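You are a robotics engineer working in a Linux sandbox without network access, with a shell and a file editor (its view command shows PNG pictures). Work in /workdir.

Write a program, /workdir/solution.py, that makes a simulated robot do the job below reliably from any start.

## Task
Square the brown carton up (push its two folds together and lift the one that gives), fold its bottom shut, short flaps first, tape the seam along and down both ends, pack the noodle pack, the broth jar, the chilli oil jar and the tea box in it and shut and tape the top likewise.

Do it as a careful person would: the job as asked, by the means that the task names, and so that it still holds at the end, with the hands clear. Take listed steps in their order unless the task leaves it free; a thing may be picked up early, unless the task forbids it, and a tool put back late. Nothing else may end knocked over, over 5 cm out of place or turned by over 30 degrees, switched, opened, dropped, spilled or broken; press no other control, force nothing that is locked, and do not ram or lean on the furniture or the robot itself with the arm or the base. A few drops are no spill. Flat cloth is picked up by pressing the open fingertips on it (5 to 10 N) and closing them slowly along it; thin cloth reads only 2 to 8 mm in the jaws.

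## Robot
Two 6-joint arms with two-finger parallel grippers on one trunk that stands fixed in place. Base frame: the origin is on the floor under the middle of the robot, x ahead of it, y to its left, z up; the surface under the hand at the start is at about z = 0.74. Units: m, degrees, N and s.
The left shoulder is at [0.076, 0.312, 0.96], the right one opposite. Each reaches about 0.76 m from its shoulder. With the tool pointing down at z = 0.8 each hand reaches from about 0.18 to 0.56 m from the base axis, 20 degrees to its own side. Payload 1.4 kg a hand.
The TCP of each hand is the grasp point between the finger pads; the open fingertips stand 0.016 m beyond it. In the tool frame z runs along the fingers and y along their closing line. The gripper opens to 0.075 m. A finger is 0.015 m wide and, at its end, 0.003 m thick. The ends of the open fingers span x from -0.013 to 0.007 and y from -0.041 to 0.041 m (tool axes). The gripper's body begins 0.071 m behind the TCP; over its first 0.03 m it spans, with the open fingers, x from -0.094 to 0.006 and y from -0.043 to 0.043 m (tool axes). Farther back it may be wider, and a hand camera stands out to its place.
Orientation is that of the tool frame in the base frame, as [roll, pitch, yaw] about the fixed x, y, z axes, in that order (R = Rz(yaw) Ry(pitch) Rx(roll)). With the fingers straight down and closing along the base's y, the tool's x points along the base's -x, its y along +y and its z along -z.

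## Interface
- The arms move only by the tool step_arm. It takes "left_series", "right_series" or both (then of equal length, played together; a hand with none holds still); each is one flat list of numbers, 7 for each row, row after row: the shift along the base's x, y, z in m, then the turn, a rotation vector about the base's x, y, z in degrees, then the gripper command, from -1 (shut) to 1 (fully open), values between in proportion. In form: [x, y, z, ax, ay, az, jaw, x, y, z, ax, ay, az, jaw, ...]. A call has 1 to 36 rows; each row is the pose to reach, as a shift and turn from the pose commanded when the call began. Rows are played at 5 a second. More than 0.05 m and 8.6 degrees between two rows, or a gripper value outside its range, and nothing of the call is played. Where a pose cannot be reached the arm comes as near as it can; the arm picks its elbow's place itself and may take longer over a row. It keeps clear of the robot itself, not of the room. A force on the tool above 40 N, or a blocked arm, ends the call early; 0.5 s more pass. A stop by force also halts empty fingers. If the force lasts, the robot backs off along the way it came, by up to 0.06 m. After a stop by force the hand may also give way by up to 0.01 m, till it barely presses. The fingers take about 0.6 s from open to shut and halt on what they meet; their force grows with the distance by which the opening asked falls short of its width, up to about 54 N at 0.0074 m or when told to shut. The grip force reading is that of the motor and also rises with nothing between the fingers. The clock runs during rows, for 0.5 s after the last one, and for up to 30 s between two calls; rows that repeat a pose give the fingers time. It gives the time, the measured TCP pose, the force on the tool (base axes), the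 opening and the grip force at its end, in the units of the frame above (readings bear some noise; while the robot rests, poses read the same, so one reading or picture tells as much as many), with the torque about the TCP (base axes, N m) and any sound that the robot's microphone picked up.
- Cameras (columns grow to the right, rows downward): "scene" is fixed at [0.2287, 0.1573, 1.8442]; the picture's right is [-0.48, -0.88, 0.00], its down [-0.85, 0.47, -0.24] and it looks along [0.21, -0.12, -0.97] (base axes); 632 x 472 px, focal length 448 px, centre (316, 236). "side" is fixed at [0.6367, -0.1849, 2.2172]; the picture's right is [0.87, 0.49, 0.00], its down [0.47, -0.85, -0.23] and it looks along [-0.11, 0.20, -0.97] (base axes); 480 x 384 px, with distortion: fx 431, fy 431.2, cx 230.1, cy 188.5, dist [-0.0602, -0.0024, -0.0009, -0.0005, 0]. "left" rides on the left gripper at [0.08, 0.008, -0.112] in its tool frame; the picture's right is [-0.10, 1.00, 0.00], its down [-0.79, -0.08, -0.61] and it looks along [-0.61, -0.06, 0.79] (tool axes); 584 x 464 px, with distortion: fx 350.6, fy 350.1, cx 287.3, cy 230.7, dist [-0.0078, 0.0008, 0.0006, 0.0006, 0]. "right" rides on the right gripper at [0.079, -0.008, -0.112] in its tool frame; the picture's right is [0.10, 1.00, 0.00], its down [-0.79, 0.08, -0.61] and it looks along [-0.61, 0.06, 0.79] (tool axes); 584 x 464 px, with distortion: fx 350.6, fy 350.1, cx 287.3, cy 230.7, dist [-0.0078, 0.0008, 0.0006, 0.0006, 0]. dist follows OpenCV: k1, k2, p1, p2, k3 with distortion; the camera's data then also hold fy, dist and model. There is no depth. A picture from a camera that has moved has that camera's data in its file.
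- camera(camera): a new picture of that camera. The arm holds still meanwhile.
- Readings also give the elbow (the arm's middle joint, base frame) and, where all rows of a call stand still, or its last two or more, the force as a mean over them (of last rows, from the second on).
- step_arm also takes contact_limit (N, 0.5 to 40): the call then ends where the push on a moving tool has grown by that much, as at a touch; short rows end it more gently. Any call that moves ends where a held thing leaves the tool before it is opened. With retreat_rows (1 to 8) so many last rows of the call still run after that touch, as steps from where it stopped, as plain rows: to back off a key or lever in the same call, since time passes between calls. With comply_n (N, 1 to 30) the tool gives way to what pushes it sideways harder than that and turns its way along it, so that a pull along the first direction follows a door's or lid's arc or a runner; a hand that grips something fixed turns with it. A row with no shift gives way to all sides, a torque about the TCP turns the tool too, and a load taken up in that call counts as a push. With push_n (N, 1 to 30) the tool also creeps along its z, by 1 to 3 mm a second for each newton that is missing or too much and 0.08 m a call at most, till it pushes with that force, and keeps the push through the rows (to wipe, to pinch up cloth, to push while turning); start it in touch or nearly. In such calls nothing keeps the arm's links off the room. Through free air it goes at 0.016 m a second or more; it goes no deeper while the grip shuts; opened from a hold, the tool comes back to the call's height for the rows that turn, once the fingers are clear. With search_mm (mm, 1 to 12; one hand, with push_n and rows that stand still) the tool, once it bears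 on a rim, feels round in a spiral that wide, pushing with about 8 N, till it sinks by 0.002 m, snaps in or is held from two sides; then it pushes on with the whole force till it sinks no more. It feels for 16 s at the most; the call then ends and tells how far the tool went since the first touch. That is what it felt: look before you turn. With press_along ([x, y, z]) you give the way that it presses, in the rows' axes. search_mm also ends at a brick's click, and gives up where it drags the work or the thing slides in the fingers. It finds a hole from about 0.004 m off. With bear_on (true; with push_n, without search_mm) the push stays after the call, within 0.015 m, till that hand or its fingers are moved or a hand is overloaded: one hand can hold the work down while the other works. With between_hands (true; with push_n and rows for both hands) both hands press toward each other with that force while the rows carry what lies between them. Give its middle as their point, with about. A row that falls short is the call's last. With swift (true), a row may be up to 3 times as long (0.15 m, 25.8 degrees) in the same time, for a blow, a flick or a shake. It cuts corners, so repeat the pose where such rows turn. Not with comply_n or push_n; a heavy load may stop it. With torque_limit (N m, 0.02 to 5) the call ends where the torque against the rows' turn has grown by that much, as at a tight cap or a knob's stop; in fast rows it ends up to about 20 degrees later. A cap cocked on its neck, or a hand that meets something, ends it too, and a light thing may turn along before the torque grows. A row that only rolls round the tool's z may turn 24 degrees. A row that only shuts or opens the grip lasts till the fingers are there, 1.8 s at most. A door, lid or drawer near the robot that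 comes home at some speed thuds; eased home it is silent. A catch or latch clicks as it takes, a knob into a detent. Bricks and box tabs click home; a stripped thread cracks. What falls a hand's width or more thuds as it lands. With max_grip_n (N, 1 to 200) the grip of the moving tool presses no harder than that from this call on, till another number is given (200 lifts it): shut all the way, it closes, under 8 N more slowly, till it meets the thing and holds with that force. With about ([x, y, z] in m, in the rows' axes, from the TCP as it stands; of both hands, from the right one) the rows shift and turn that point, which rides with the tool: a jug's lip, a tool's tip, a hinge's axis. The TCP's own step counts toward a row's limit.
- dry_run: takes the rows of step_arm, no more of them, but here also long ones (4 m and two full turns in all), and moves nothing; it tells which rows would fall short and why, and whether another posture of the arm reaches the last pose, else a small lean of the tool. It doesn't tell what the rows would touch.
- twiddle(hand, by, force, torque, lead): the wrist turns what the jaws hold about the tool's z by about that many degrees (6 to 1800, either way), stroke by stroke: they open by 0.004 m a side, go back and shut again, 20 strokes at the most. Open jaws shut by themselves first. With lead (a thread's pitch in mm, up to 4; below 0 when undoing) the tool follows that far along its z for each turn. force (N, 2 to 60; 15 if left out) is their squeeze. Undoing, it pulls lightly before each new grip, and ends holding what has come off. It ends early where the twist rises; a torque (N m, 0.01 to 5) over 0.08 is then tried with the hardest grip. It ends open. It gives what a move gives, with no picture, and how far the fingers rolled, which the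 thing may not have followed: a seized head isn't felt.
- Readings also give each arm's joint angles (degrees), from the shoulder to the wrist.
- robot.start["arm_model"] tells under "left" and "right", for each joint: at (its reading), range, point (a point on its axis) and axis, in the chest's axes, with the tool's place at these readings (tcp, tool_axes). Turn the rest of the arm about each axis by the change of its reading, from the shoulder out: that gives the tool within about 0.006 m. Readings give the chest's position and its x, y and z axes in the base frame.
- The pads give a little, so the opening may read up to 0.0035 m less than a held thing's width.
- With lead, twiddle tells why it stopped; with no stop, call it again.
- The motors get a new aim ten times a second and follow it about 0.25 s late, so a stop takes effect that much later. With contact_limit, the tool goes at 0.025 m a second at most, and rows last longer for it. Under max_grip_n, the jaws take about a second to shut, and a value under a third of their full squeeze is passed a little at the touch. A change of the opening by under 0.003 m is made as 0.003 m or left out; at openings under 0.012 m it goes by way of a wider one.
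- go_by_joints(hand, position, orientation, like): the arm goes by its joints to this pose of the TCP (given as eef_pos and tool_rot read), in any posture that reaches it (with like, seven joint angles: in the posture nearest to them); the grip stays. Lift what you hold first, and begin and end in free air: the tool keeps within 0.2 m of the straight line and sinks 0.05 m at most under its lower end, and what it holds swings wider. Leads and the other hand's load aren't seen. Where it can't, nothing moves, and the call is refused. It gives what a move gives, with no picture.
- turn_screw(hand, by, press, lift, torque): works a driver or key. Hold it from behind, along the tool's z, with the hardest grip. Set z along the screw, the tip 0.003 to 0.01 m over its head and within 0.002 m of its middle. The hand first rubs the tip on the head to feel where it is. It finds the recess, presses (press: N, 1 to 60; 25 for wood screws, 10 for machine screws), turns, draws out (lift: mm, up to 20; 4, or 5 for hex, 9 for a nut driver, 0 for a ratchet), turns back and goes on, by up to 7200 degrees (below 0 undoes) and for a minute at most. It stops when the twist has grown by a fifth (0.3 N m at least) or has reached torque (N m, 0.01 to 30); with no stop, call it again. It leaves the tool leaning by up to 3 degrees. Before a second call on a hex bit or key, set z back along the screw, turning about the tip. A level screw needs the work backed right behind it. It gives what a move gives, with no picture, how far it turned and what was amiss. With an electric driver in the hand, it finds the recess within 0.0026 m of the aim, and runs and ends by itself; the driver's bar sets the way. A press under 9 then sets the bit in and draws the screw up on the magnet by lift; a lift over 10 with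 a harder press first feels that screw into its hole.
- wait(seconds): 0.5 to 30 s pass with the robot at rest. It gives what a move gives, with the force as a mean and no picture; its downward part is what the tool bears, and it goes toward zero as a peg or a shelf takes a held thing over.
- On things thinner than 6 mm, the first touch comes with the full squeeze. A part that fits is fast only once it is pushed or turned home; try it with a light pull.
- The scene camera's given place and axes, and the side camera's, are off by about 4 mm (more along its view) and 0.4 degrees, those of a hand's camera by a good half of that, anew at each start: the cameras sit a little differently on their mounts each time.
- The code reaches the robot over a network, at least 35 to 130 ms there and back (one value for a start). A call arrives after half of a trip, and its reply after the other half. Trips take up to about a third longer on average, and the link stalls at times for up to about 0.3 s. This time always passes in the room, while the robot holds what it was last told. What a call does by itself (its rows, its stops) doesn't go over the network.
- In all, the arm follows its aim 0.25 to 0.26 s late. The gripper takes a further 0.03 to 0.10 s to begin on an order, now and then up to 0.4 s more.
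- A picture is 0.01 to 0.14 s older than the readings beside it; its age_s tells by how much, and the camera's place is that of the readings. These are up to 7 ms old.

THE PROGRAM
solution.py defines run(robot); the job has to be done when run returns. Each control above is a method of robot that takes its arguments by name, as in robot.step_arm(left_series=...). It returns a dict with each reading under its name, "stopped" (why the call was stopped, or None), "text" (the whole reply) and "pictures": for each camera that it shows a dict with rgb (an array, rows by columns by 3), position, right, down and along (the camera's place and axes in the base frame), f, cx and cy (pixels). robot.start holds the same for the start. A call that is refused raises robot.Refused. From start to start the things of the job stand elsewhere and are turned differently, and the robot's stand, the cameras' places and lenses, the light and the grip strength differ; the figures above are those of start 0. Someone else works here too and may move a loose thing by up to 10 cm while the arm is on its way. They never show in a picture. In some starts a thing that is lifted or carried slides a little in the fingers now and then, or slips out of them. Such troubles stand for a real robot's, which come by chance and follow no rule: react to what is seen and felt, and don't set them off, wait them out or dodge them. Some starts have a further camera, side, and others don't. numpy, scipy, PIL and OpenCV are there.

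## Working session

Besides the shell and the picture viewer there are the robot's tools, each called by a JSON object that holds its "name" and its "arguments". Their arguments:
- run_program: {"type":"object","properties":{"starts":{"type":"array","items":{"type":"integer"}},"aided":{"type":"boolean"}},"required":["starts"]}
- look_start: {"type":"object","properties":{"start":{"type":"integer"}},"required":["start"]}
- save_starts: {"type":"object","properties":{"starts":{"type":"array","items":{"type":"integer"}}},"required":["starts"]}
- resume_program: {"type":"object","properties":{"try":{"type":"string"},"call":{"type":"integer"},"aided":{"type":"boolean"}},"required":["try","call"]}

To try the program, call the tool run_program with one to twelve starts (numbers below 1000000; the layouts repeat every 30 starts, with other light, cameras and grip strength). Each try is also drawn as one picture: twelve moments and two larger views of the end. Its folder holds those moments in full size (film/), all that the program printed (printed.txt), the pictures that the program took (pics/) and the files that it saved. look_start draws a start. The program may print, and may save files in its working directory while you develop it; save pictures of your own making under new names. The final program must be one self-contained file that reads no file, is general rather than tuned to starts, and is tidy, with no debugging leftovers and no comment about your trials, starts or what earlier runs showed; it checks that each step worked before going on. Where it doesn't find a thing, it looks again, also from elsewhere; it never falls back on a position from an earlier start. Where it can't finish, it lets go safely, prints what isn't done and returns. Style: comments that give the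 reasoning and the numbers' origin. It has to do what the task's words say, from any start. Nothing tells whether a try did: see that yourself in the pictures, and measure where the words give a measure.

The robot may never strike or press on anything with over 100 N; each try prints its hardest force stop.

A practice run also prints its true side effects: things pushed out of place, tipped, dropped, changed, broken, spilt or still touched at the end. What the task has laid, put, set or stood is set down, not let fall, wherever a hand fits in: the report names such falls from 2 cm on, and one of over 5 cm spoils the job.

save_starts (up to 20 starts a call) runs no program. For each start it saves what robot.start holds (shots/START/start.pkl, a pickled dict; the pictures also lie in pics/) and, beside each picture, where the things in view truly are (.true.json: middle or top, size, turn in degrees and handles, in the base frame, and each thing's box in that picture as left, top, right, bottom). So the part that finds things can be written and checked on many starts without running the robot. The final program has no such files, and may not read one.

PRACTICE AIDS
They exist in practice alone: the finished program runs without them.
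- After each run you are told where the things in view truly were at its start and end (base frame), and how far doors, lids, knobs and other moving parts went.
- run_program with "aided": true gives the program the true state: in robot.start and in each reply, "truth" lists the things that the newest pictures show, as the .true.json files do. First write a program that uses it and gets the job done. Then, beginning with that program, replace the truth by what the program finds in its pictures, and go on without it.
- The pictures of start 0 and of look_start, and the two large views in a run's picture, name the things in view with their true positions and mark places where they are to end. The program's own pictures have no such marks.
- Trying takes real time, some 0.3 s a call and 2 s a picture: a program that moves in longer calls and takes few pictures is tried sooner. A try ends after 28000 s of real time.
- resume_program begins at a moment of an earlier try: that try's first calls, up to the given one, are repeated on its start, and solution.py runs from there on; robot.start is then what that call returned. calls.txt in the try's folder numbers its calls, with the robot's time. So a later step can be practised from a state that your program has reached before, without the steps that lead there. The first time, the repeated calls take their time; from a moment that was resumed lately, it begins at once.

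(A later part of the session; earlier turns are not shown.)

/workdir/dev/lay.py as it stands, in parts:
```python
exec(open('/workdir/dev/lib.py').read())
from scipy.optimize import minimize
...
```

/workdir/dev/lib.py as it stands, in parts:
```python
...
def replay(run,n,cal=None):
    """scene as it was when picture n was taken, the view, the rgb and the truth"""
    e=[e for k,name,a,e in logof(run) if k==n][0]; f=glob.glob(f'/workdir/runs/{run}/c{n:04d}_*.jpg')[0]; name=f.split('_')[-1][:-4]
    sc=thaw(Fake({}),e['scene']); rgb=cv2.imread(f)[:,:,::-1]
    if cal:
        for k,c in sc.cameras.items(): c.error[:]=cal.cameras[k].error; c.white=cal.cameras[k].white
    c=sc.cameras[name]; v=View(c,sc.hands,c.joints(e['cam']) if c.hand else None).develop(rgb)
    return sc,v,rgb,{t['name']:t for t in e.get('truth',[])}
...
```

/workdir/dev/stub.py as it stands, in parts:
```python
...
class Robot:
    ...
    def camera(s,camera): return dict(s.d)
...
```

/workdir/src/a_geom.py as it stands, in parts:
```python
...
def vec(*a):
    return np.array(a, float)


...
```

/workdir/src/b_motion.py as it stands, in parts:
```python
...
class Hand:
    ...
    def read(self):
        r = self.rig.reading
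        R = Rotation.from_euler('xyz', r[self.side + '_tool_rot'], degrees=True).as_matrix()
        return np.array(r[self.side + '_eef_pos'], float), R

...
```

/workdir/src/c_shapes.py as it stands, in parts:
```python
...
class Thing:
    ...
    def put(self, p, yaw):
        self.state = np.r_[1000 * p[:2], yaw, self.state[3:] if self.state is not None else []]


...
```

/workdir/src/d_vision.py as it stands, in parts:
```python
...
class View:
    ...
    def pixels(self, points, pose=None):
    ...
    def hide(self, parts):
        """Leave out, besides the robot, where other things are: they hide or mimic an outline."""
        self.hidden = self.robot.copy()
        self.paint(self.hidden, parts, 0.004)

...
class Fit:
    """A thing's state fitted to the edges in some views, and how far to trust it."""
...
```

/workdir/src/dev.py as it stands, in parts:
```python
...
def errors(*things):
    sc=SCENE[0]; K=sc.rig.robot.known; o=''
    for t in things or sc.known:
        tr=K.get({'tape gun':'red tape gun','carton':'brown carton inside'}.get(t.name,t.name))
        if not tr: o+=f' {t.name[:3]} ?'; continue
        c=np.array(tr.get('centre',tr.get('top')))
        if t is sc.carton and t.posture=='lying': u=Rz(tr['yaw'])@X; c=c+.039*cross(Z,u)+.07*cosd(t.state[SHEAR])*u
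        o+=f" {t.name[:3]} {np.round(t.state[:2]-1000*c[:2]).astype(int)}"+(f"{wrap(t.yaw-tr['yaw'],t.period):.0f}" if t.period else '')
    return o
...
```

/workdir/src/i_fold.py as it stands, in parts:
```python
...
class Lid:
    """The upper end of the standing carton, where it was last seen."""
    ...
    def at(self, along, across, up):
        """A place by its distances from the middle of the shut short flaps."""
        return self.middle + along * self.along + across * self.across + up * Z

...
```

```bash
cd /workdir; cat src/f_scene.py src/e_plan.py
```

```text
# ---------------------------------------------------------------- the scene


class Scene:
    """The things on the table, the cameras that find them, and the arms' ways between them."""

    def __init__(self, robot):
        self.rig = Rig(robot)
        self.hands = self.left, self.right = self.rig.hands
        self.cameras = {name: Camera(name, picture, getattr(self.rig, name, None))
                        for name, picture in robot.start['pictures'].items()}
        self.fixed = [c for c in self.cameras.values() if not c.hand]
        self.carton, self.gun = Carton(), tape_gun()
        self.goods = [packet('noodle pack', (0.115, 0.05, 0.042), 'cream', 180, 0.8),
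                      jar('broth jar', 0.052, 0.066, 'brown', 'gold', 1.2),
                      jar('chilli oil jar', 0.044, 0.058, 'red', 'black', 0.9),
                      packet('tea box', (0.048, 0.048, 0.06), 'green', 90, 0.5)]
        self.known = []             # the things whose place is known
        self.sides = [-0.55, 0.55]  # no wall is nearer than the robot's stand needs
        self.rng = np.random.default_rng(0)

    def parts(self, *but):
        return [p for t in self.known if t not in but and t.grip is None for p in t.parts()]

    def other(self, hand):
        return self.right if hand is self.left else self.left

    def room(self, hand, *but, alone=False, back=0.66):
        return Room(hand, self.parts(*but), None if alone else self.other(hand), self.sides, back)

    def note(self, thing, state):
        """Take in where a thing was found. The table reaches on beyond it."""
        thing.state = state
        self.known += [] if thing in self.known else [thing]
        y = np.vstack(thing.parts())[:, 1]
        self.sides = [min(self.sides[0], y.min() - 0.07), max(self.sides[1], y.max() + 0.07)]

    # ---- travelling

    def travel(self, goals, jaw=None, but=(), **options):
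        """Swing hands through free air to joint angles, together if they keep to their sides."""
        def stops(hand, route):
            widths = [] if jaw is None else [To(jaw=jaw, time=0.2)]
            # The arm cuts corners, so it halts at each.
            return widths + [s for q in route for s in (To(q=q, speed=0.22, spin=60), To(q=q, time=0.2))]

        def plan(hand, alone=False):
            width = max(hand.width, 0 if jaw is None else (jaw + 1) * 0.0375)
            return self.room(hand, *but, alone=alone, **options).route(hand.q, goals[hand], width)

        def inmost(hand, route):
            swept = [q for a, b in zip([hand.q] + route, route) for q in np.linspace(a, b, 5)]
            return min((hand.sign * p[:, 1] - r).min() for p, r in (body(hand, q, hand.width) for q in swept))
        for _ in range(2 * len(goals)):
            routes = {h: plan(h, True) for h in goals} if len(goals) == 2 else {}
            if not routes or None in routes.values() or sum(inmost(h, r) for h, r in routes.items()) < 0.05:
                routes = next(({h: r} for h, r in ((h, plan(h)) for h in goals) if r), None)
            if not routes:
                raise Stuck(f'there is no clear way for the {next(iter(goals)).side} arm')
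            starts = {h: h.q for h in routes}
            done = self.rig.go({h: stops(h, r) for h, r in routes.items()})
            if any(h.held and not h.holds for h in routes):
                raise Slipped
            if done:
                goals = {h: q for h, q in goals.items() if h not in routes}
            elif self.rig.reading['stopped']:
                self.rig.go({h: [To(q=h.q + (q - h.q) * min(1, 0.04 / (stride(q, h.q) + 1e-6)))] for h, q in starts.items()})
                break
            if not goals:
                return
        raise Stuck('something is in the way of an arm')

    def reach(self, poses, **options):
        """Bring hands' working points to poses through free air."""
        self.travel({h: h.joints(*pose) for h, pose in poses.items()}, **options)
        self.rig.settle(*poses)

    def rest(self, *hands, **options):
        self.travel({h: resting(h) for h in hands or self.hands}, **options)

    # ---- looking

    def shoot(self, camera, thing=None):
        picture = self.rig.robot.camera(camera=camera.name)['pictures'][camera.name]
        view = View(camera, self.hands, camera.joints(picture) if camera.hand else None)
        view.hide(self.parts())
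        view.develop(picture['rgb'])
        view.hide(self.parts(thing))
        return view

    def glance(self, thing, count=2):
        """Pictures from the cameras that should show the most of a thing's outline."""
        shares = {}
        for camera in self.cameras.values():
            view = View(camera, self.hands)
            view.hide(self.parts(thing))
            shares[camera] = view.worth(thing)
        best = sorted(shares, key=shares.get, reverse=True)[:count]
        return [self.shoot(c, thing) for c in best if c is best[0] or shares[c] > 0.3 * shares[best[0]]]

    def peek(self, hand, target, thing, distances):
        """A picture of a place from a hand's camera that is brought there, or None."""
        options = viewpoints(self.room(hand), target, distances, 12, self.rng)
        for q in sorted(options, key=lambda q: stride(q, hand.q))[:4]:
            try:
                self.travel({hand: q})
            except Stuck:
                continue
            return self.shoot(self.cameras[hand.side], thing)
        return None

    def follow(self, thing, views, spread):
        """The best fit at a thing's last place or within the 10 cm that someone may move it."""
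        fit = Fit(thing, views, thing.state, spread)
        if fit.good and fit.support > 0.8:
            return fit
        yaws = thing.yaw + np.arange(-45, 46, 7.5) if thing.period else [0]
        score, state = search(thing, views, thing.state, 0.13, yaws)
        moved = Fit(thing, views, state, spread)
        return moved if score > 0.2 and moved.good and (moved.count > fit.count or not fit.good) else fit

    def discover(self, thing, views):
        """The best fit of a thing anywhere on the table, or None."""
        best, merit = None, 0.15
        for view in views:
            view.hide(self.parts(thing))
        for place in blobs(thing, views, 5):
            state = np.r_[1000 * place, 0 if thing.state is None else thing.state[2:]]
            centre = thing.pose(state)[0]
            near = sorted((v for v in views if v.shows(centre)), key=lambda v: -v.worth(thing, state))[:3]
            if not near:
                continue
            _, state = search(thing, near, state, 0.02 + 0.4 * thing.size[0], np.arange(0, thing.period or 1, 15))
            score, state = search(thing, near, state, 0.03, state[2] + np.arange(-10, 11, 5) * bool(thing.period))
            if score > merit:
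                fit = Fit(thing, near, state, thing.spread)
                if fit.good and score * fit.support > merit:
                    best, merit = fit, score * fit.support
        return best

    def locate(self, thing, spread=None, free=()):
        """See where a thing is now; if need be, the free hands go and look. Gives the fit."""
        spread = thing.spread if spread is None else spread
        views = self.glance(thing)
        for attempt in range(4):
            fit = self.follow(thing, views, spread)
            if fit.good:
                thing.state = fit.state
                return fit
            if not free:
                break
            hand = sorted(free, key=lambda h: -h.sign * thing.centre[1])[attempt // 2 % len(free)]
            view = self.peek(hand, thing.centre, thing, (0.26 + thing.size[0] / 2, 0.45))
            views = ([view] if view else []) + [self.shoot(c, thing) for c in self.fixed[:1]]
        raise Lost(f'the {thing.name} is not to be seen')

    def find(self, things, views, free):
        """Look for things all over the table: in given views, then with the free hands' cameras."""
        places = [vec(x, y, TABLE) for x, y in ((0.5, -0.38), (0.5, 0.33), (0.48, 0), (0.68, -0.2),
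                                                (0.68, 0.2), (0.33, -0.3), (0.33, 0.3), (0.55, -0.5))]
        self.known = [t for t in self.known if t not in things]
        while True:
            for thing in things:
                fit = thing not in self.known and self.discover(thing, views)
                if fit:
                    self.note(thing, fit.state)
            missing = [t.name for t in things if t not in self.known]
            if not missing:
                return
            if not places:
                raise Stuck('not found: ' + ', '.join(missing))
            place = min(places, key=lambda p: sum(v.shows(p) for v in views))
            places = [p for p in places if p is not place]
            view = self.peek(max(free, key=lambda h: h.sign * place[1]), place, None, (0.35, 0.5))
            views = views + [self.shoot(c) for c in self.fixed[:1]] + ([view] if view else [])

    def survey(self):
        """Find the flat carton, calibrate arms and cameras on it, then find the other things."""
        carton = self.carton
        self.rest(jaw=1)
        for _ in range(3):
            views = [self.shoot(c) for c in self.fixed]
            self.find([carton], views, self.hands)
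            self.orient(views)
            for thing in [self.gun] + self.goods:       # known things are left out of its outline
                fit = thing not in self.known and self.discover(thing, views)
                if fit:
                    self.note(thing, fit.state)
            for view in views:
                view.hide(self.parts(carton))
            before = Fit(carton, views, carton.state, carton.spread)
            for hand in self.hands:
                views += self.circle(hand)
            after = self.follow(carton, [self.shoot(c, carton) for c in self.fixed], carton.spread)
            if before.good and norm(after.state[:3] - before.state[:3]) > 4:
                continue                                # someone moved it meanwhile
            shares = calibrate(carton, views)
            if np.median(shares) > 0.6:
                self.orient(views)
                self.find([self.gun] + self.goods, views + [self.shoot(c) for c in self.fixed], self.hands)
                return
        raise Stuck('the cameras do not agree on where the carton is')

    def circle(self, hand, count=8):
        """Pictures of the carton from arm postures that differ as much as they can."""
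        options = np.array(viewpoints(self.room(hand), self.carton.centre, (0.3, 0.5), 150, self.rng))
        chosen, views = [hand.q], []
        for _ in range(count):
            apart = cdist(options / options.std(0), np.array(chosen) / options.std(0)).min(1)
            chosen.append(options[apart.argmax()])
        chosen = chosen[1:]
        while chosen:
            q = chosen.pop(int(np.argmin([stride(q, hand.q) for q in chosen])))
            try:
                self.travel({hand: q})
            except Stuck:
                continue
            views.append(self.shoot(self.cameras[hand.side], self.carton))
        self.rest(hand)
        return views

    def orient(self, views):
        """The flat carton's outline fits either way round; the dark slots between its flaps tell."""
        def darkness(state):
            p, R = self.carton.pose(state)
            # The upper layer is a short wall and then a long one; its slots lie between them.
            slots = block(((SHORT - LONG) / 2,), np.r_[-0.105:-0.05:12j, 0.05:0.105:12j], (CARD,))
            depths = []
            for view in views:
                at = view.pixels(p + (slots[:, None] + np.linspace(-0.016, 0.016, 17)[:, None] * X) @ R.T)
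                columns, rows = np.moveaxis(np.round(at[view.inside(at).all(1)]).astype(int), -1, 0)
                light = view.colour[rows, columns, 2][(view.hidden[rows, columns] == 0).all(1)]
                depths += list(np.median(light, 1) - light.min(1))
            return np.mean(depths) if depths else 0
        self.carton.state = max((self.carton.state + np.r_[0, 0, a, np.zeros(9)] for a in (0, 180)), key=darkness)
        self.carton.state[2] = wrap(self.carton.yaw + 90) - 90


# ---------------------------------------------------------------- keeping clear


class Solid:
    """A convex obstacle."""

    def __init__(self, corners):
        self.planes = np.unique(np.round(ConvexHull(corners).equations, 6), axis=0)
        self.low, self.high = corners.min(0), corners.max(0)

    def gap(self, points, radii):
        return float(((points @ self.planes[:, :3].T + self.planes[:, 3]).max(1) - radii).min())


# The robot's own stand, pole and shoulders, which it refuses to come near.
STAND = [Solid(part) for part in (block((-0.3, 0.17), (-0.45, 0.45), (0.6, 0.865)), drum(-0.04, 0, (0.8, 2), 0.09),
                                  drum(0.06, 0.3, (0.8, 1.02), 0.13), drum(0.06, -0.3, (0.8, 1.02), 0.13))]
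HAND_DOTS = {}


def body(hand, q, width):
    """Balls that cover the arm from the elbow on, the hand, and what it holds."""
    step = int(round(width / 0.005))
    if step not in HAND_DOTS:
        HAND_DOTS[step] = dots(gripper(step * 0.005), 0.02)
    points = HAND_DOTS[step]
    if hand.held:
        points = np.vstack([points, placed([hand.held.dots], *hand.held.grip)[0]])
    p, R = hand.pose(q)
    centres, radii = limbs(hand.side, q + hand.error[:6])
    return np.vstack([centres[6:], p + points @ R.T]), np.r_[radii[6:], np.zeros(len(points))]


class Room:
    """What one arm has to keep clear of."""

    # From things and from the other arm; and from the table enough to pass over a packet or a
    # jar, in case someone has moved one.
    MARGIN = vec(0.02, 0.05, 0.085)

    def __init__(self, hand, parts, other, sides, back):
        # Beyond the things stands the leaflet, leaning back, and there may be walls at the sides.
        bounds = [np.vstack([block((back, 1.5), (-1, 1), (TABLE,)), block((back + 0.12, 1.5), (-1, 1), (1.04,))]),
                  block((-1, 2), (-2, sides[0] + 0.015), (0, 2)), block((-1, 2), (sides[1] - 0.015, 2), (0, 2))]
        self.hand, self.solids = hand, STAND + [Solid(p) for p in bounds + parts]
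        self.margin = np.r_[np.full(len(self.solids), self.MARGIN[0]), self.MARGIN[1],
                            0.03 if hand.held else self.MARGIN[2]]                  # a load goes low
        self.other = None if other is None else body(other, other.q, other.width)

    def all_gaps(self, q, width):
        """Clearances from each solid, from the other arm and from the table, up to 0.1 m."""
        points, radii = body(self.hand, q, width)
        low, high = points.min(0) - 0.1, points.max(0) + 0.1
        things = [s.gap(points, radii) if (s.low < high).all() and (s.high > low).all() else 0.1 for s in self.solids]
        arm = 0.1
        if self.other and abs(np.median(self.other[0][:, 1]) - np.median(points[:, 1])) < 0.6:
            arm = (cdist(points[::2], self.other[0][::2]) - radii[::2, None] - self.other[1][::2]).min()
        return np.minimum(np.r_[things, arm, (points[:, 2] - radii).min() - TABLE], 0.1)

    def gaps(self, q, width):
        """Clearances from the nearest solid, from the other arm and from the table."""
        gaps = self.all_gaps(q, width)
        return np.r_[gaps[:-2].min(), gaps[-2:]]

    def route(self, start, goal, width):
        """The shortest clear route by way of poses above, behind or beside the straight one, or None."""
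        hand, ends = self.hand, [(q, self.all_gaps(q, width)) for q in (start, goal)]

        @functools.cache
        def clear(a, b, care):
            """Whether a swing keeps a share of the margins; near the ends, as much as these have."""
            steps = np.linspace(a, b, int(stride(vec(*a), vec(*b)) / 0.025) + 2)[:0:-1]
            for q in (q for first in range(4) for q in steps[first::4]):
                need = np.minimum.reduce([care * self.margin] + [gaps + 0.1 * care * stride(q, end) for end, gaps in ends])
                if (self.all_gaps(q, width) < need - 0.004).any():
                    return False
            return True

        def ways_out(q):
            p, R = hand.pose(q)
            side = hand.sign * Y
            shifts = [0.06 * Z, 0.13 * Z, 0.22 * Z, -0.07 * R[:, 2], 0.1 * (Z - R[:, 2]), 0.08 * (Z + side),
                      0.08 * (Z - side), 0.08 * (Z - X), 0.16 * Z + 0.1 * (side - X)]
            found = [hand.solve(p + shift, R) for shift in shifts]
            # Where the tool cannot keep its direction, the shoulder alone lifts it.
            found += [q - vec(0, 15, 0, 0, 0, 0), q - vec(0, 25, 10, 0, 0, 0)]
            return [[]] + [[w] for w in found if slack(w) > 3]
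        choices = ways_out(start), ways_out((start + goal) / 2) + [[resting(hand)]], ways_out(goal)
        routes = [[start] + out + middle + into + [goal] for out, middle, into in itertools.product(*choices)]
        routes.sort(key=lambda r: sum(stride(a, b) + 0.03 for a, b in zip(r, r[1:])))
        return next((r[1:] for care in (1, 0.5) for r in routes
                     if all(clear(tuple(a), tuple(b), care) for a, b in zip(r, r[1:]))), None)


def stride(a, b):
    """About how far the hand goes between two sets of joint angles (each with its lever in m)."""
    return norm(np.radians(b - a) * vec(0.4, 0.4, 0.35, 0.25, 0.18, 0.12))


def resting(hand):
    """Joint angles with the hand raised and aside, out of the cameras' way."""
    return ik(hand.side, vec(0.3, 0.39 * hand.sign, 1.03), Rz(20 * hand.sign) @ Ry(-10) @ DOWN)


def viewpoints(room, target, distances, count, rng):
    """Joint angles, clear of everything, from which the hand's camera sees a point from above."""
    hand, found = room.hand, []
    # The fingers leave the view free from 4 to 37 degrees off their own direction.
    sight = tool(vec(-sind(22), 0, cosd(22)), X)
    for _ in range(60 * count):
        ray = unit(np.r_[rng.normal(size=2) * 0.6, -1])
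        R = tool(ray, rng.normal(size=3)) @ sight.T
        q = hand.solve(target - rng.uniform(*distances) * ray - R @ vec(0.08, 0, -0.112), R)
        if ray[2] < -0.6 and slack(q) > 8 and (room.gaps(q, hand.width) >= Room.MARGIN + 0.01).all():
            found.append(q)
            if len(found) == count:
                break
    return found
```

```bash
cd /workdir; cat dev/lib.py; cat src/j_tape.py; sed -n 1,200p src/i_fold.py
```

```text
import glob,pickle,json,sys,time
for _f in sorted(glob.glob('/workdir/src/[a-z]_*.py')): exec(compile(open(_f).read(),_f,'exec'))
np.set_printoptions(precision=3, suppress=True, linewidth=200)
class Fake:
    def __init__(s,start): s.start=start
def shot(s):
    d=pickle.load(open(f'/workdir/shots/{s}/start.pkl','rb')); T={}
    for f in glob.glob(f'/workdir/shots/{s}/pics/*.true.json'):
        for t in json.load(open(f))['things']: T[t['name']]=t
    return d,T
def draw(v,rgb,things=(),k=1,reach=.004):
    im=cv2.resize((255*(rgb[:,:,::-1]/255.)**.7).astype(np.uint8),None,fx=k,fy=k,interpolation=cv2.INTER_CUBIC); h=cv2.resize(v.hidden,None,fx=k,fy=k,interpolation=0)>0; im[h]=im[h]*.7+(70,0,0)
    for t in things:
        for p in v.outline(t)[1]: cv2.circle(im,tuple(np.round((p+.5)*k-.5).astype(int).tolist()),1,(0,255,0),-1)
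        for p in v.match(t,t.state,reach)[1]: im[int((p[1]+.5)*k),int((p[0]+.5)*k)]=(0,0,255)
    return im
def sheet(ims,c,name='m'):
    H=max(i.shape[0] for i in ims);W=max(i.shape[1] for i in ims)
    ims=[np.pad(i,((0,H-i.shape[0]),(0,W-i.shape[1]),(0,0))) for i in ims]
    while len(ims)%c: ims.append(ims[0]*0)
    cv2.imwrite(f'/workdir/dev/img/{name}.png',np.vstack([np.hstack(ims[i:i+c]) for i in range(0,len(ims),c)]))
_d=open('/workdir/src/dev.py').read(); exec(_d[_d.index('def freeze'):_d.index('def checkpoint')])
def logof(run): return pickle.load(open(glob.glob(f'/workdir/runs/{run}')[0]+'/log.pkl','rb'))
def ckof(run,name):
    n,b,x=pickle.load(open(f'/workdir/runs/{run}/ck_{name}.pkl','rb')); return thaw(Fake({}),b)
def replay(run,n,cal=None):
    """scene as it was when picture n was taken, the view, the rgb and the truth"""
    e=[e for k,name,a,e in logof(run) if k==n][0]; f=glob.glob(f'/workdir/runs/{run}/c{n:04d}_*.jpg')[0]; name=f.split('_')[-1][:-4]
    sc=thaw(Fake({}),e['scene']); rgb=cv2.imread(f)[:,:,::-1]
    if cal:
        for k,c in sc.cameras.items(): c.error[:]=cal.cameras[k].error; c.white=cal.cameras[k].white
    c=sc.cameras[name]; v=View(c,sc.hands,c.joints(e['cam']) if c.hand else None).develop(rgb)
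    return sc,v,rgb,{t['name']:t for t in e.get('truth',[])}
def pics(run): return [k for k,name,a,e in logof(run) if name=='camera']
def crop(v,im,t,r,K,size=230):
    r=int(v.scale(t.centre)*r); c=v.pixels(t.centre).astype(int)
    return cv2.resize(np.pad(im,((r*K,r*K),(r*K,r*K),(0,0)))[c[1]*K:(c[1]+2*r)*K,c[0]*K:(c[0]+2*r)*K],(size,size),interpolation=cv2.INTER_AREA)


# ---------------------------------------------------------------- taping

# With the camera toward the gun's nose the wrist has slack all along the seam.
TAPING_GRASP = Grasp(HANDLE, tool(Ry(-15) @ -Z, X), 0.022)


def fetch_gun(scene):
    """Get the gun into the right hand; gives the pose in which it lay."""
    gun, right = scene.gun, scene.right
    area = [Solid(drum(*scene.carton.centre[:2], (0.6, 0.9), 0.32))]
    retrying(scene, right, gun, lambda: take(scene, right, gun, [TAPING_GRASP], vec(0.36, -0.36), area))
    return gun.pose()


def hold_shut(scene, lid):
    """The left hand comes down astride the long flaps' edges; whether it has pressed both shut."""
    left = scene.left
    left.point = TIP
    scene.reach({left: (lid.at(0.04, 0, 0.085), leaning(lid.along, 40))}, jaw=opening(0.06))
    left.go(To(lid.at(0.04, 0, 0.04), speed=0.05), To(lid.at(0.04, 0, 0.025), push=-9 * Z, jaw=opening(0.044)),
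            To(lid.at(0.04, 0, 0.008), push=-16 * Z, jaw=opening(0.032), speed=0.04), rest=0.6)
    show('astride',left); note(cstate())
    return norm(left.at - left.aim) < 0.015


def lay_tape(scene, lid):
    """Roll the tape up the right end, along the seam and down the left end, and cut it.

    It rips audibly as it comes off the roll, and snaps when the roller gets 8 cm from where it
    last stuck. The roller would jump at the corners, so it is lifted round them.
    """
    (left, right), along = scene.hands, lid.along
    wall, top, low = HALF[1] + 0.013, 0.017, -0.052         # for the roller's middle; it is 22 mm thick

    def roller(s, z, push=0 * Z, **pace):
        # The handle leans ahead more and more, so that the roller leads at the second end too.
        return To(lid.at(s, 0, z), gun_axes(np.interp(s, (-0.06, 0.09), (0, 62))), push=push, **{'speed': 0.035, **pace})

    def gun_axes(lean):
        nose = -cosd(lean) * Z - sind(lean) * along
        return np.column_stack([nose, cross(nose, lid.across), -lid.across]) @ scene.gun.grip[1].T

    def roll(*stops, rips=0):
        done = right.go(*stops)
        a = right.at - lid.middle
        print(f"{a@along*1e3:.0f},{a@lid.across*1e3:.0f},{a[2]*1e3:.0f} F{right.force@along:.1f},{right.force[2]:.1f}" + ' R' * scene.rig.heard.count(' rip') + ' SNAP' * ('snap' in scene.rig.heard), end=' | '); note(gunerr(), cstate())
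        if not right.holds:
            raise Slipped
        return done and 'snap' not in scene.rig.heard and scene.rig.heard.count(' rip') >= rips

    def position():
        return (right.at - lid.middle) @ along
    right.point = compose(scene.gun.grip, (ROLLER, np.eye(3)))[0]
    stop = roller(-wall - 0.025, low)
    scene.reach({right: (stop.p, stop.R)})
    print(gunerr())
    if not hold_shut(scene, lid) or not roll(roller(-wall, low), roller(-wall, low, 5.5 * along, time=1)):
        return False
    first = position()
    if not roll(roller(first, -0.004, 5.5 * along), rips=1):
        return False
    if not roll(roller(first - 0.002, -0.002, time=0.6), roller(first - 0.006, top + 0.012), roller(first + 0.027, top + 0.01),
                roller(first + 0.027, top, -7 * Z, time=0.8), roller(-0.055, top, -7 * Z), rips=1):
        return False
    # The tape now holds the flaps, and the left hand only has to keep the carton from sliding.
    aside = lid.at(0, 0.05, 0.006)
    left.go(To(push=0 * Z), To(left.aim + 0.03 * Z, speed=0.06),
            To(aside + 0.03 * Z, tool(-Z - 0.84 * lid.across - 0.7 * along, along), jaw=-1), To(aside, speed=0.05), To(push=-18 * Z))
    if not roll(*[roller(s, top, -7 * Z, speed=0.04) for s in np.linspace(-0.03, 0.1, 6)], rips=3):
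        return False
    level_ = right.at[2] - lid.middle[2] - top
    if not roll(roller(0.1, top + 0.004, time=0.6), roller(wall + 0.01, top + 0.006), roller(wall + 0.01, -0.006),
                roller(wall, -0.006, -5 * along, time=0.8)):
        return False
    last = position()
    if not roll(roller(last, low - 0.003, -5 * along), rips=1):
        return False
    # Tipping the handle back brings the blade onto the tape.
    for lean in (50, 42, 34, 26):
        if not roll(To(R=gun_axes(lean), spin=20)):
            break
    return 'snap' in scene.rig.heard


def tape(scene):
    carton, (left, right) = scene.carton, scene.hands
    bring(scene, TAPE_AT, TAPE_YAW)
    scene.rest(left)
    lay = fetch_gun(scene)
    checkpoint('gun', lay)
    return tape2(scene, lay)


def tape2(scene, lay):
    carton, (left, right) = scene.carton, scene.hands
    watch(scene)
    lid = Lid(carton)
    done = lay_tape(scene, lid)
    print(done)
    back_off(scene, {right: 0.025 * unit(level(right.at - lid.middle))})
    back_off(scene, {left: 0.05 * Z + 0.02 * lid.across})
    lid.expect(90, lid.along, -lid.along, lid.across, -lid.across)
    scene.rest(left)
    right.go(To(level(right.aim, lid.middle[2] + 0.05)))
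    park_gun(scene, lay)


def park_gun(scene, lay):
    """Lay the gun down out of the way, or else where it lay."""
    gun, right = scene.gun, scene.right
    room = scene.room(right, gun)
    spots = sorted(places(scene, gun, -1, work_area(scene)), key=lambda pose: norm(pose[0][:2] - (0.42, -0.45)))
    put_down(scene, right, next((spot for spot in spots if ease(room, spot, TAPING_GRASP) > 8), lay), TAPING_GRASP)
# ---------------------------------------------------------------- folding


class Lid:
    """The upper end of the standing carton, where it was last seen."""

    def __init__(self, carton):
        self.carton = carton
        self.along, self.across = seam(carton)
        self.middle = carton.centre + HINGE[1] * Z

    def at(self, along, across, up):
        """A place by its distances from the middle of the shut short flaps."""
        return self.middle + along * self.along + across * self.across + up * Z

    def flap(self, out):
        """Where the carton's state has the angle of the flap on one side."""
        sides = np.array([-Z, X, Z, -X]) @ self.carton.pose()[1].T
        return (BOTTOM if self.carton.posture == 'bottom up' else TOP) + int((sides @ out).argmax())

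    def angles(self, out):
        """The angles of the flap on one side and of the one that faces it."""
        return self.carton.state[[self.flap(out), self.flap(-out)]]

    def expect(self, angle, *sides):
        self.carton.state[[self.flap(out) for out in sides]] = angle

    def look(self, scene):
        """See the carton and the angles of these flaps anew."""
        watch(scene, **{'bottom' if self.carton.posture == 'bottom up' else 'top': 12})
        return Lid(self.carton)


class Flap:
    """The way of a fingertip that folds a flap.

    It is given by a place on the hinge, the level way out from the carton, and a function of the
    flap's angle that gives the tool's axes. Toward the end, the tip may slide along the hinge.
    """

    def __init__(self, hinge, out, axes, slide=0):
        self.hinge, self.out, self.axes, self.slide = hinge, out, axes, slide

    def turned(self, angle):
        return turn(angle * cross(self.out, Z))

    def pose(self, angle, gap=0.005, radius=0.056):
        """The tip runs on the outer face, 14 mm from the flap's edge."""
        return (self.hinge + self.slide * np.interp(angle, (25, 80), (0, 1))
                + self.turned(angle) @ (radius * Z + gap * self.out), self.axes(angle))

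    def place(self, p):
        """How far in from the hinge and above it a point is."""
        return (self.hinge - p) @ self.out, p[2] - self.hinge[2]

    def way_out(self, angle):
        """The tip follows the flap as it springs back, and leaves."""
        back = np.linspace(angle - 12, 0.4 * angle, 4)
        return [To(*self.pose(a), push=0 * Z, speed=0.05) for a in back] + [
            To(self.pose(back[-1])[0] + 0.03 * Z + 0.07 * self.out)]


def crease(scene, flaps, until, push, now=0):
    """Hands that are at their flaps fold them up to an angle; gives the angle reached.

    Push has the force with which each hand starts. A hand that has no flap holds against the other.
    """
    rig = scene.rig
    rig.go({h: [To(*flap.pose(now, 0.012), speed=0.06)] for h, flap in flaps.items()}, rest=0)
    for _ in range(int((until - now) / 14) + 7):
        before, goal = now, min(now + 14, until)
        if not rig.go({h: [To(*flaps[h].pose(goal) if h in flaps else (), push=push[h], speed=0.04)] for h in push}):
            break
        slid = sum(level(h.at - h.aim) for h in push if h not in flaps)
        inward, up = np.mean([flap.place(h.at - slid) for h, flap in flaps.items()], 0)
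        radius = np.hypot(inward, up)
        now = np.degrees(np.arctan2(inward, up) + np.arctan(0.005 / radius))
        TRACE.append(f'{now:.0f}:'+'/'.join(f'{norm(h.force):.0f}' for h in push)); note(*[np.round(x,1) for h in push for x in (h.force,1000*(h.at-h.aim))],cstate().split('shear')[-1])
        # Each step starts from the force that the last one took, so the soft arms do not lag.
        for h in push:
            force = flaps[h].turned(min(10, now - before)) @ h.force if h in flaps else h.force
            push[h] = force * min(1.15 if now - before < 5 else 1, (13 if h in flaps else 25) / norm(force))
        if now > until - 6 or radius < 0.035:
            break
    if now > 80:
        # A little more force takes them to their ends, however the carton has slid.
        rig.go({h: [To(*flap.pose(until), push=h.force - 3 * flap.turned(until) @ flap.out, time=0.8)] for h, flap in flaps.items()})
    note(*TRACE); TRACE.clear()
    return now


def fold_shorts(scene):
    """Both hands fold the short flaps together, so that their pushes balance.

    A flap stays at 0.6 of the angle at which it was held for 10 s. At the bottom they go to their
    creases' end, to stay shut; at the top the goods are in the way.
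    """
    carton = scene.carton
    until = 152 if carton.posture == 'bottom up' else 100
    for _ in range(3):
        for tolerance in (3, 8, 10):
            askew = carton.state[SHEAR] - 90
            if abs(askew) < tolerance and norm(level(carton.centre - FOLD_AT)) < 0.03 and abs(heading(seam(carton)[0]) - 90) < 12:
                break
            cage(scene, FOLD_AT, 90, 1 if askew > 0 else -1)
            carton.state[SHEAR] = 90
            watch(scene, shear=10)
        lid = Lid(carton)
        # The open tube falls flat again at the least push. So the hands start nearly level, where
        # their tips have friction, and push along the diagonal that squares it.
        aside = 0.025 * (carton.posture == 'bottom up' and carton.state[SHEAR] < 92)
        flaps = {h: Flap(lid.at(h.sign * HALF[1], -h.sign * aside, 0), h.sign * lid.along,
                         lambda a, h=h: leaning(h.sign * lid.along, np.interp(a, (0, 55, 100, 150), (70, 42, 36, 19))))
                 for h in scene.hands}
        scene.left.point = scene.right.point = TIP
        scene.reach({h: flap.pose(0, 0.035) for h, flap in flaps.items()}, jaw=opening(0.04))
        angle = crease(scene, flaps, until, {h: 3 * unit(lid.middle - flap.hinge) - 0.5 * Z for h, flap in flaps.items()})
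        scene.rig.wait(10)
        note(cstate())
        scene.rig.go({h: flap.way_out(angle) for h, flap in flaps.items()})
        carton.state[SHEAR] = 90    # the flaps between the walls keep them square from now on
        lid.expect(0.6 * angle, lid.along, -lid.along)
        if min(lid.look(scene).angles(lid.along)) > 40 and angle > until - 12:
            return
    raise Stuck('the short flaps do not stay folded')


def long_flaps(scene, lid, aside=0):
    """The hands' ways on the long flaps: the left one's on the far flap, the right one's in line with it."""
    return {scene.left: Flap(lid.at(0.02, HALF[0], 0.004), lid.across,
                             lambda a: tool(-Z - (0.6 - a / 150) * lid.across - 0.8 * lid.along, lid.along)),
            scene.right: Flap(lid.at(0.02, -HALF[0], 0.004), -lid.across,
                              lambda a: leaning(Rz(a / 8) @ -lid.across, 58 - a / 4, Rz(-a / 5) @ -lid.across), -aside * lid.along)}


def push_longs(scene, lid):
    """Crease the near flap and fold the far one, each against the other hand.

    A crease gives at about 8 N and takes no more as it goes on, so of two flaps that are pushed
    alike only one would fold. The hand that holds against it pushes at half the lever.
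    """
    rig, (left, right) = scene.rig, scene.hands
    flaps = long_flaps(scene, lid)
    far, near = flaps[left], flaps[right]
    left.point = right.point = TIP
    scene.reach({left: far.pose(0, 0.035, 0.032), right: near.pose(0, 0.035)}, jaw=-1)
    left.go(To(*far.pose(5, 0.005, 0.032), speed=0.05), rest=0)
    if crease(scene, {right: near}, 62, {left: -5 * far.out - Z, right: -5 * near.out - Z}) < 45:
        return False
    rig.go({left: [To(*far.pose(0, 0.012), push=0 * Z, time=1.5)], right: [To(*near.pose(35, 0.005, 0.03), push=-2 * Z, time=1.5)]})
    return crease(scene, {left: far}, 90, {left: -5 * far.out - Z, right: -4 * near.out - 4 * Z}) > 75


def push_near(scene, lid, now, clamp):
    """The left hand clamps the carton by its far flap, and the right one folds the near flap."""
    left, right = scene.hands
    near = long_flaps(scene, lid, 0.055)[right]
    scene.rig.go({left: [To(lid.at(0.045, 0.022, 0.006), leaning(lid.along, 38), push=-clamp * Z, time=1.2)],
                  right: [To(*near.pose(now, 0.015), push=0 * Z, time=1.2)]}, rest=0)
    return crease(scene, {right: near}, 90, {right: near.turned(now) @ (3 * lid.across)}, now) > 75


def fold_longs(scene):
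    """Fold the long flaps at the place for taping. Let go after 8 s, they stay about half shut."""
    carton, (left, right) = scene.carton, scene.hands
    for _ in range(3):
        bring(scene, TAPE_AT, TAPE_YAW)
        lid = Lid(carton)
        done = push_longs(scene, lid) and push_near(scene, lid, 30, 12)
        scene.rig.wait(8)
        note(cstate())
        scene.rig.go({h: [To(h.at + 0.04 * Z + 0.015 * h.sign * lid.across, push=0 * Z, time=1.5),
                          To(h.at + 0.07 * Z + 0.05 * h.sign * lid.across)] for h in scene.hands})
        lid.expect(50 if done else 20, lid.across, -lid.across)
        if min(lid.look(scene).angles(lid.across)) > 30 and done:
            return
    raise Stuck('the long flaps do not stay folded')


TRACE=[]
```

```bash
cd /workdir; cat > dev/t8.py <<'E'
exec(open('/workdir/dev/lib.py').read())
for run,ns in (('067_start0',(246,247,253,254,263,264)),):
  for n in ns:
    sc,v,rgb,T=replay(run,n); c=sc.carton; c.posture='bottom up'; i=T['brown carton inside']; c.put(vec(*i['top']),i['yaw']); v.hide([])
    f=Fit(c,[v],c.state,c.spread); c.state=f.state; lid=Lid(c)
    ls=np.arange(-.064,.065,.008); P=np.array([[lid.at(s,l,.008) for l in ls] for s in np.linspace(-.09,.09,10)]); at=v.pixels(P).astype(np.float32)
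    col=np.median(cv2.remap(v.colour,at[...,0],at[...,1],cv2.INTER_LINEAR),0)
    print(n,v.camera.name,f.support); print((col.T*100).astype(int))
    for p in ('bottom up','lying','upright'):
      for yaw in (0,180) if p=='lying' else (0,):
        c.posture=p; s=f.state.copy(); s[2]+=yaw; g=Fit(c,[v],s,c.spread); print('  ',p,yaw,g.count,round(g.support,2),end='')
    print()
E
OMP_NUM_THREADS=1 python3 dev/t8.py
```

```text
246 scene 0.9004524886877828
[[ 23  23  23  23  24  31  40  41  40  40  40  31  24  24  24  24  24]
 [ 30  32  32  32  32  42  57  60  59  58  60  45  33  32  32  32  32]
 [-13 -13 -12 -12 -13 -18 -26 -29 -28 -28 -28 -24 -19 -18 -17 -19 -18]]
   bottom up 0 199 0.9   lying 0 105 0.56   lying 180 38 0.18   upright 0 148 0.9
247 side 1.0
[[ 23  23  23  23  23  20  16  17  17  16  16  20  24  24  24  24  23]
 [ 30  32  32  32  32  19   9   9   9   8   8  19  34  33  33  33  31]
 [-14 -13 -14 -13 -14   9  33  31  32  33  32   5 -20 -19 -19 -20 -19]]
   bottom up 0 183 1.0   lying 0 30 0.17   lying 180 94 0.67   upright 0 136 0.96
253 scene 0.8421052631578947
[[ 23  23  23  23  24  30  37  37  37  36  37  30  24  24  24  24  24]
 [ 31  32  32  33  32  37  43  44  44  44  44  39  32  32  32  31  31]
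 [-15 -16 -14 -16 -15 -19 -20 -20 -20 -19 -20 -20 -19 -18 -19 -20 -20]]
   bottom up 0 177 0.84   lying 0 37 0.2   lying 180 131 0.69   upright 0 176 0.9
254 side 0.9470198675496688
[[ 23  23  24  24  24  23  21  20  21  21  20  23  24  24  24  24  23]
 [ 31  32  32  32  32  24  15  15  15  16  15  24  34  33  34  33  31]
 [-17 -17 -17 -17 -17  -1  16  18  16  14  16  -5 -22 -21 -21 -22 -21]]
   bottom up 0 141 0.96   lying 0 100 0.68   lying 180 99 0.7   upright 0 135 0.94
263 scene 0.8365384615384616
[[ 23  24  24  23  23  27  32  34  31  31  32  29  24  24  24  24  23]
 [ 31  32  32  32  33  32  33  36  35  32  36  36  32  32  33  33  31]
 [-14 -14 -14 -13 -14 -11  -7 -12  -9  -7 -10 -17 -18 -18 -17 -18 -17]]
   bottom up 0 174 0.83   lying 0 37 0.19   lying 180 132 0.69   upright 0 161 0.82
264 side 0.9559748427672956
[[ 23  23  23  23  24  25  24  24  24  25  24  24  24  24  24  24  23]
 [ 30  32  32  32  33  28  21  20  20  23  22  26  33  34  33  33  32]
 [-16 -16 -16 -15 -15  -7   5   7   7   4   6  -6 -20 -20 -19 -20 -20]]
   bottom up 0 153 0.96   lying 0 102 0.69   lying 180 108 0.75   upright 0 148 0.97
```

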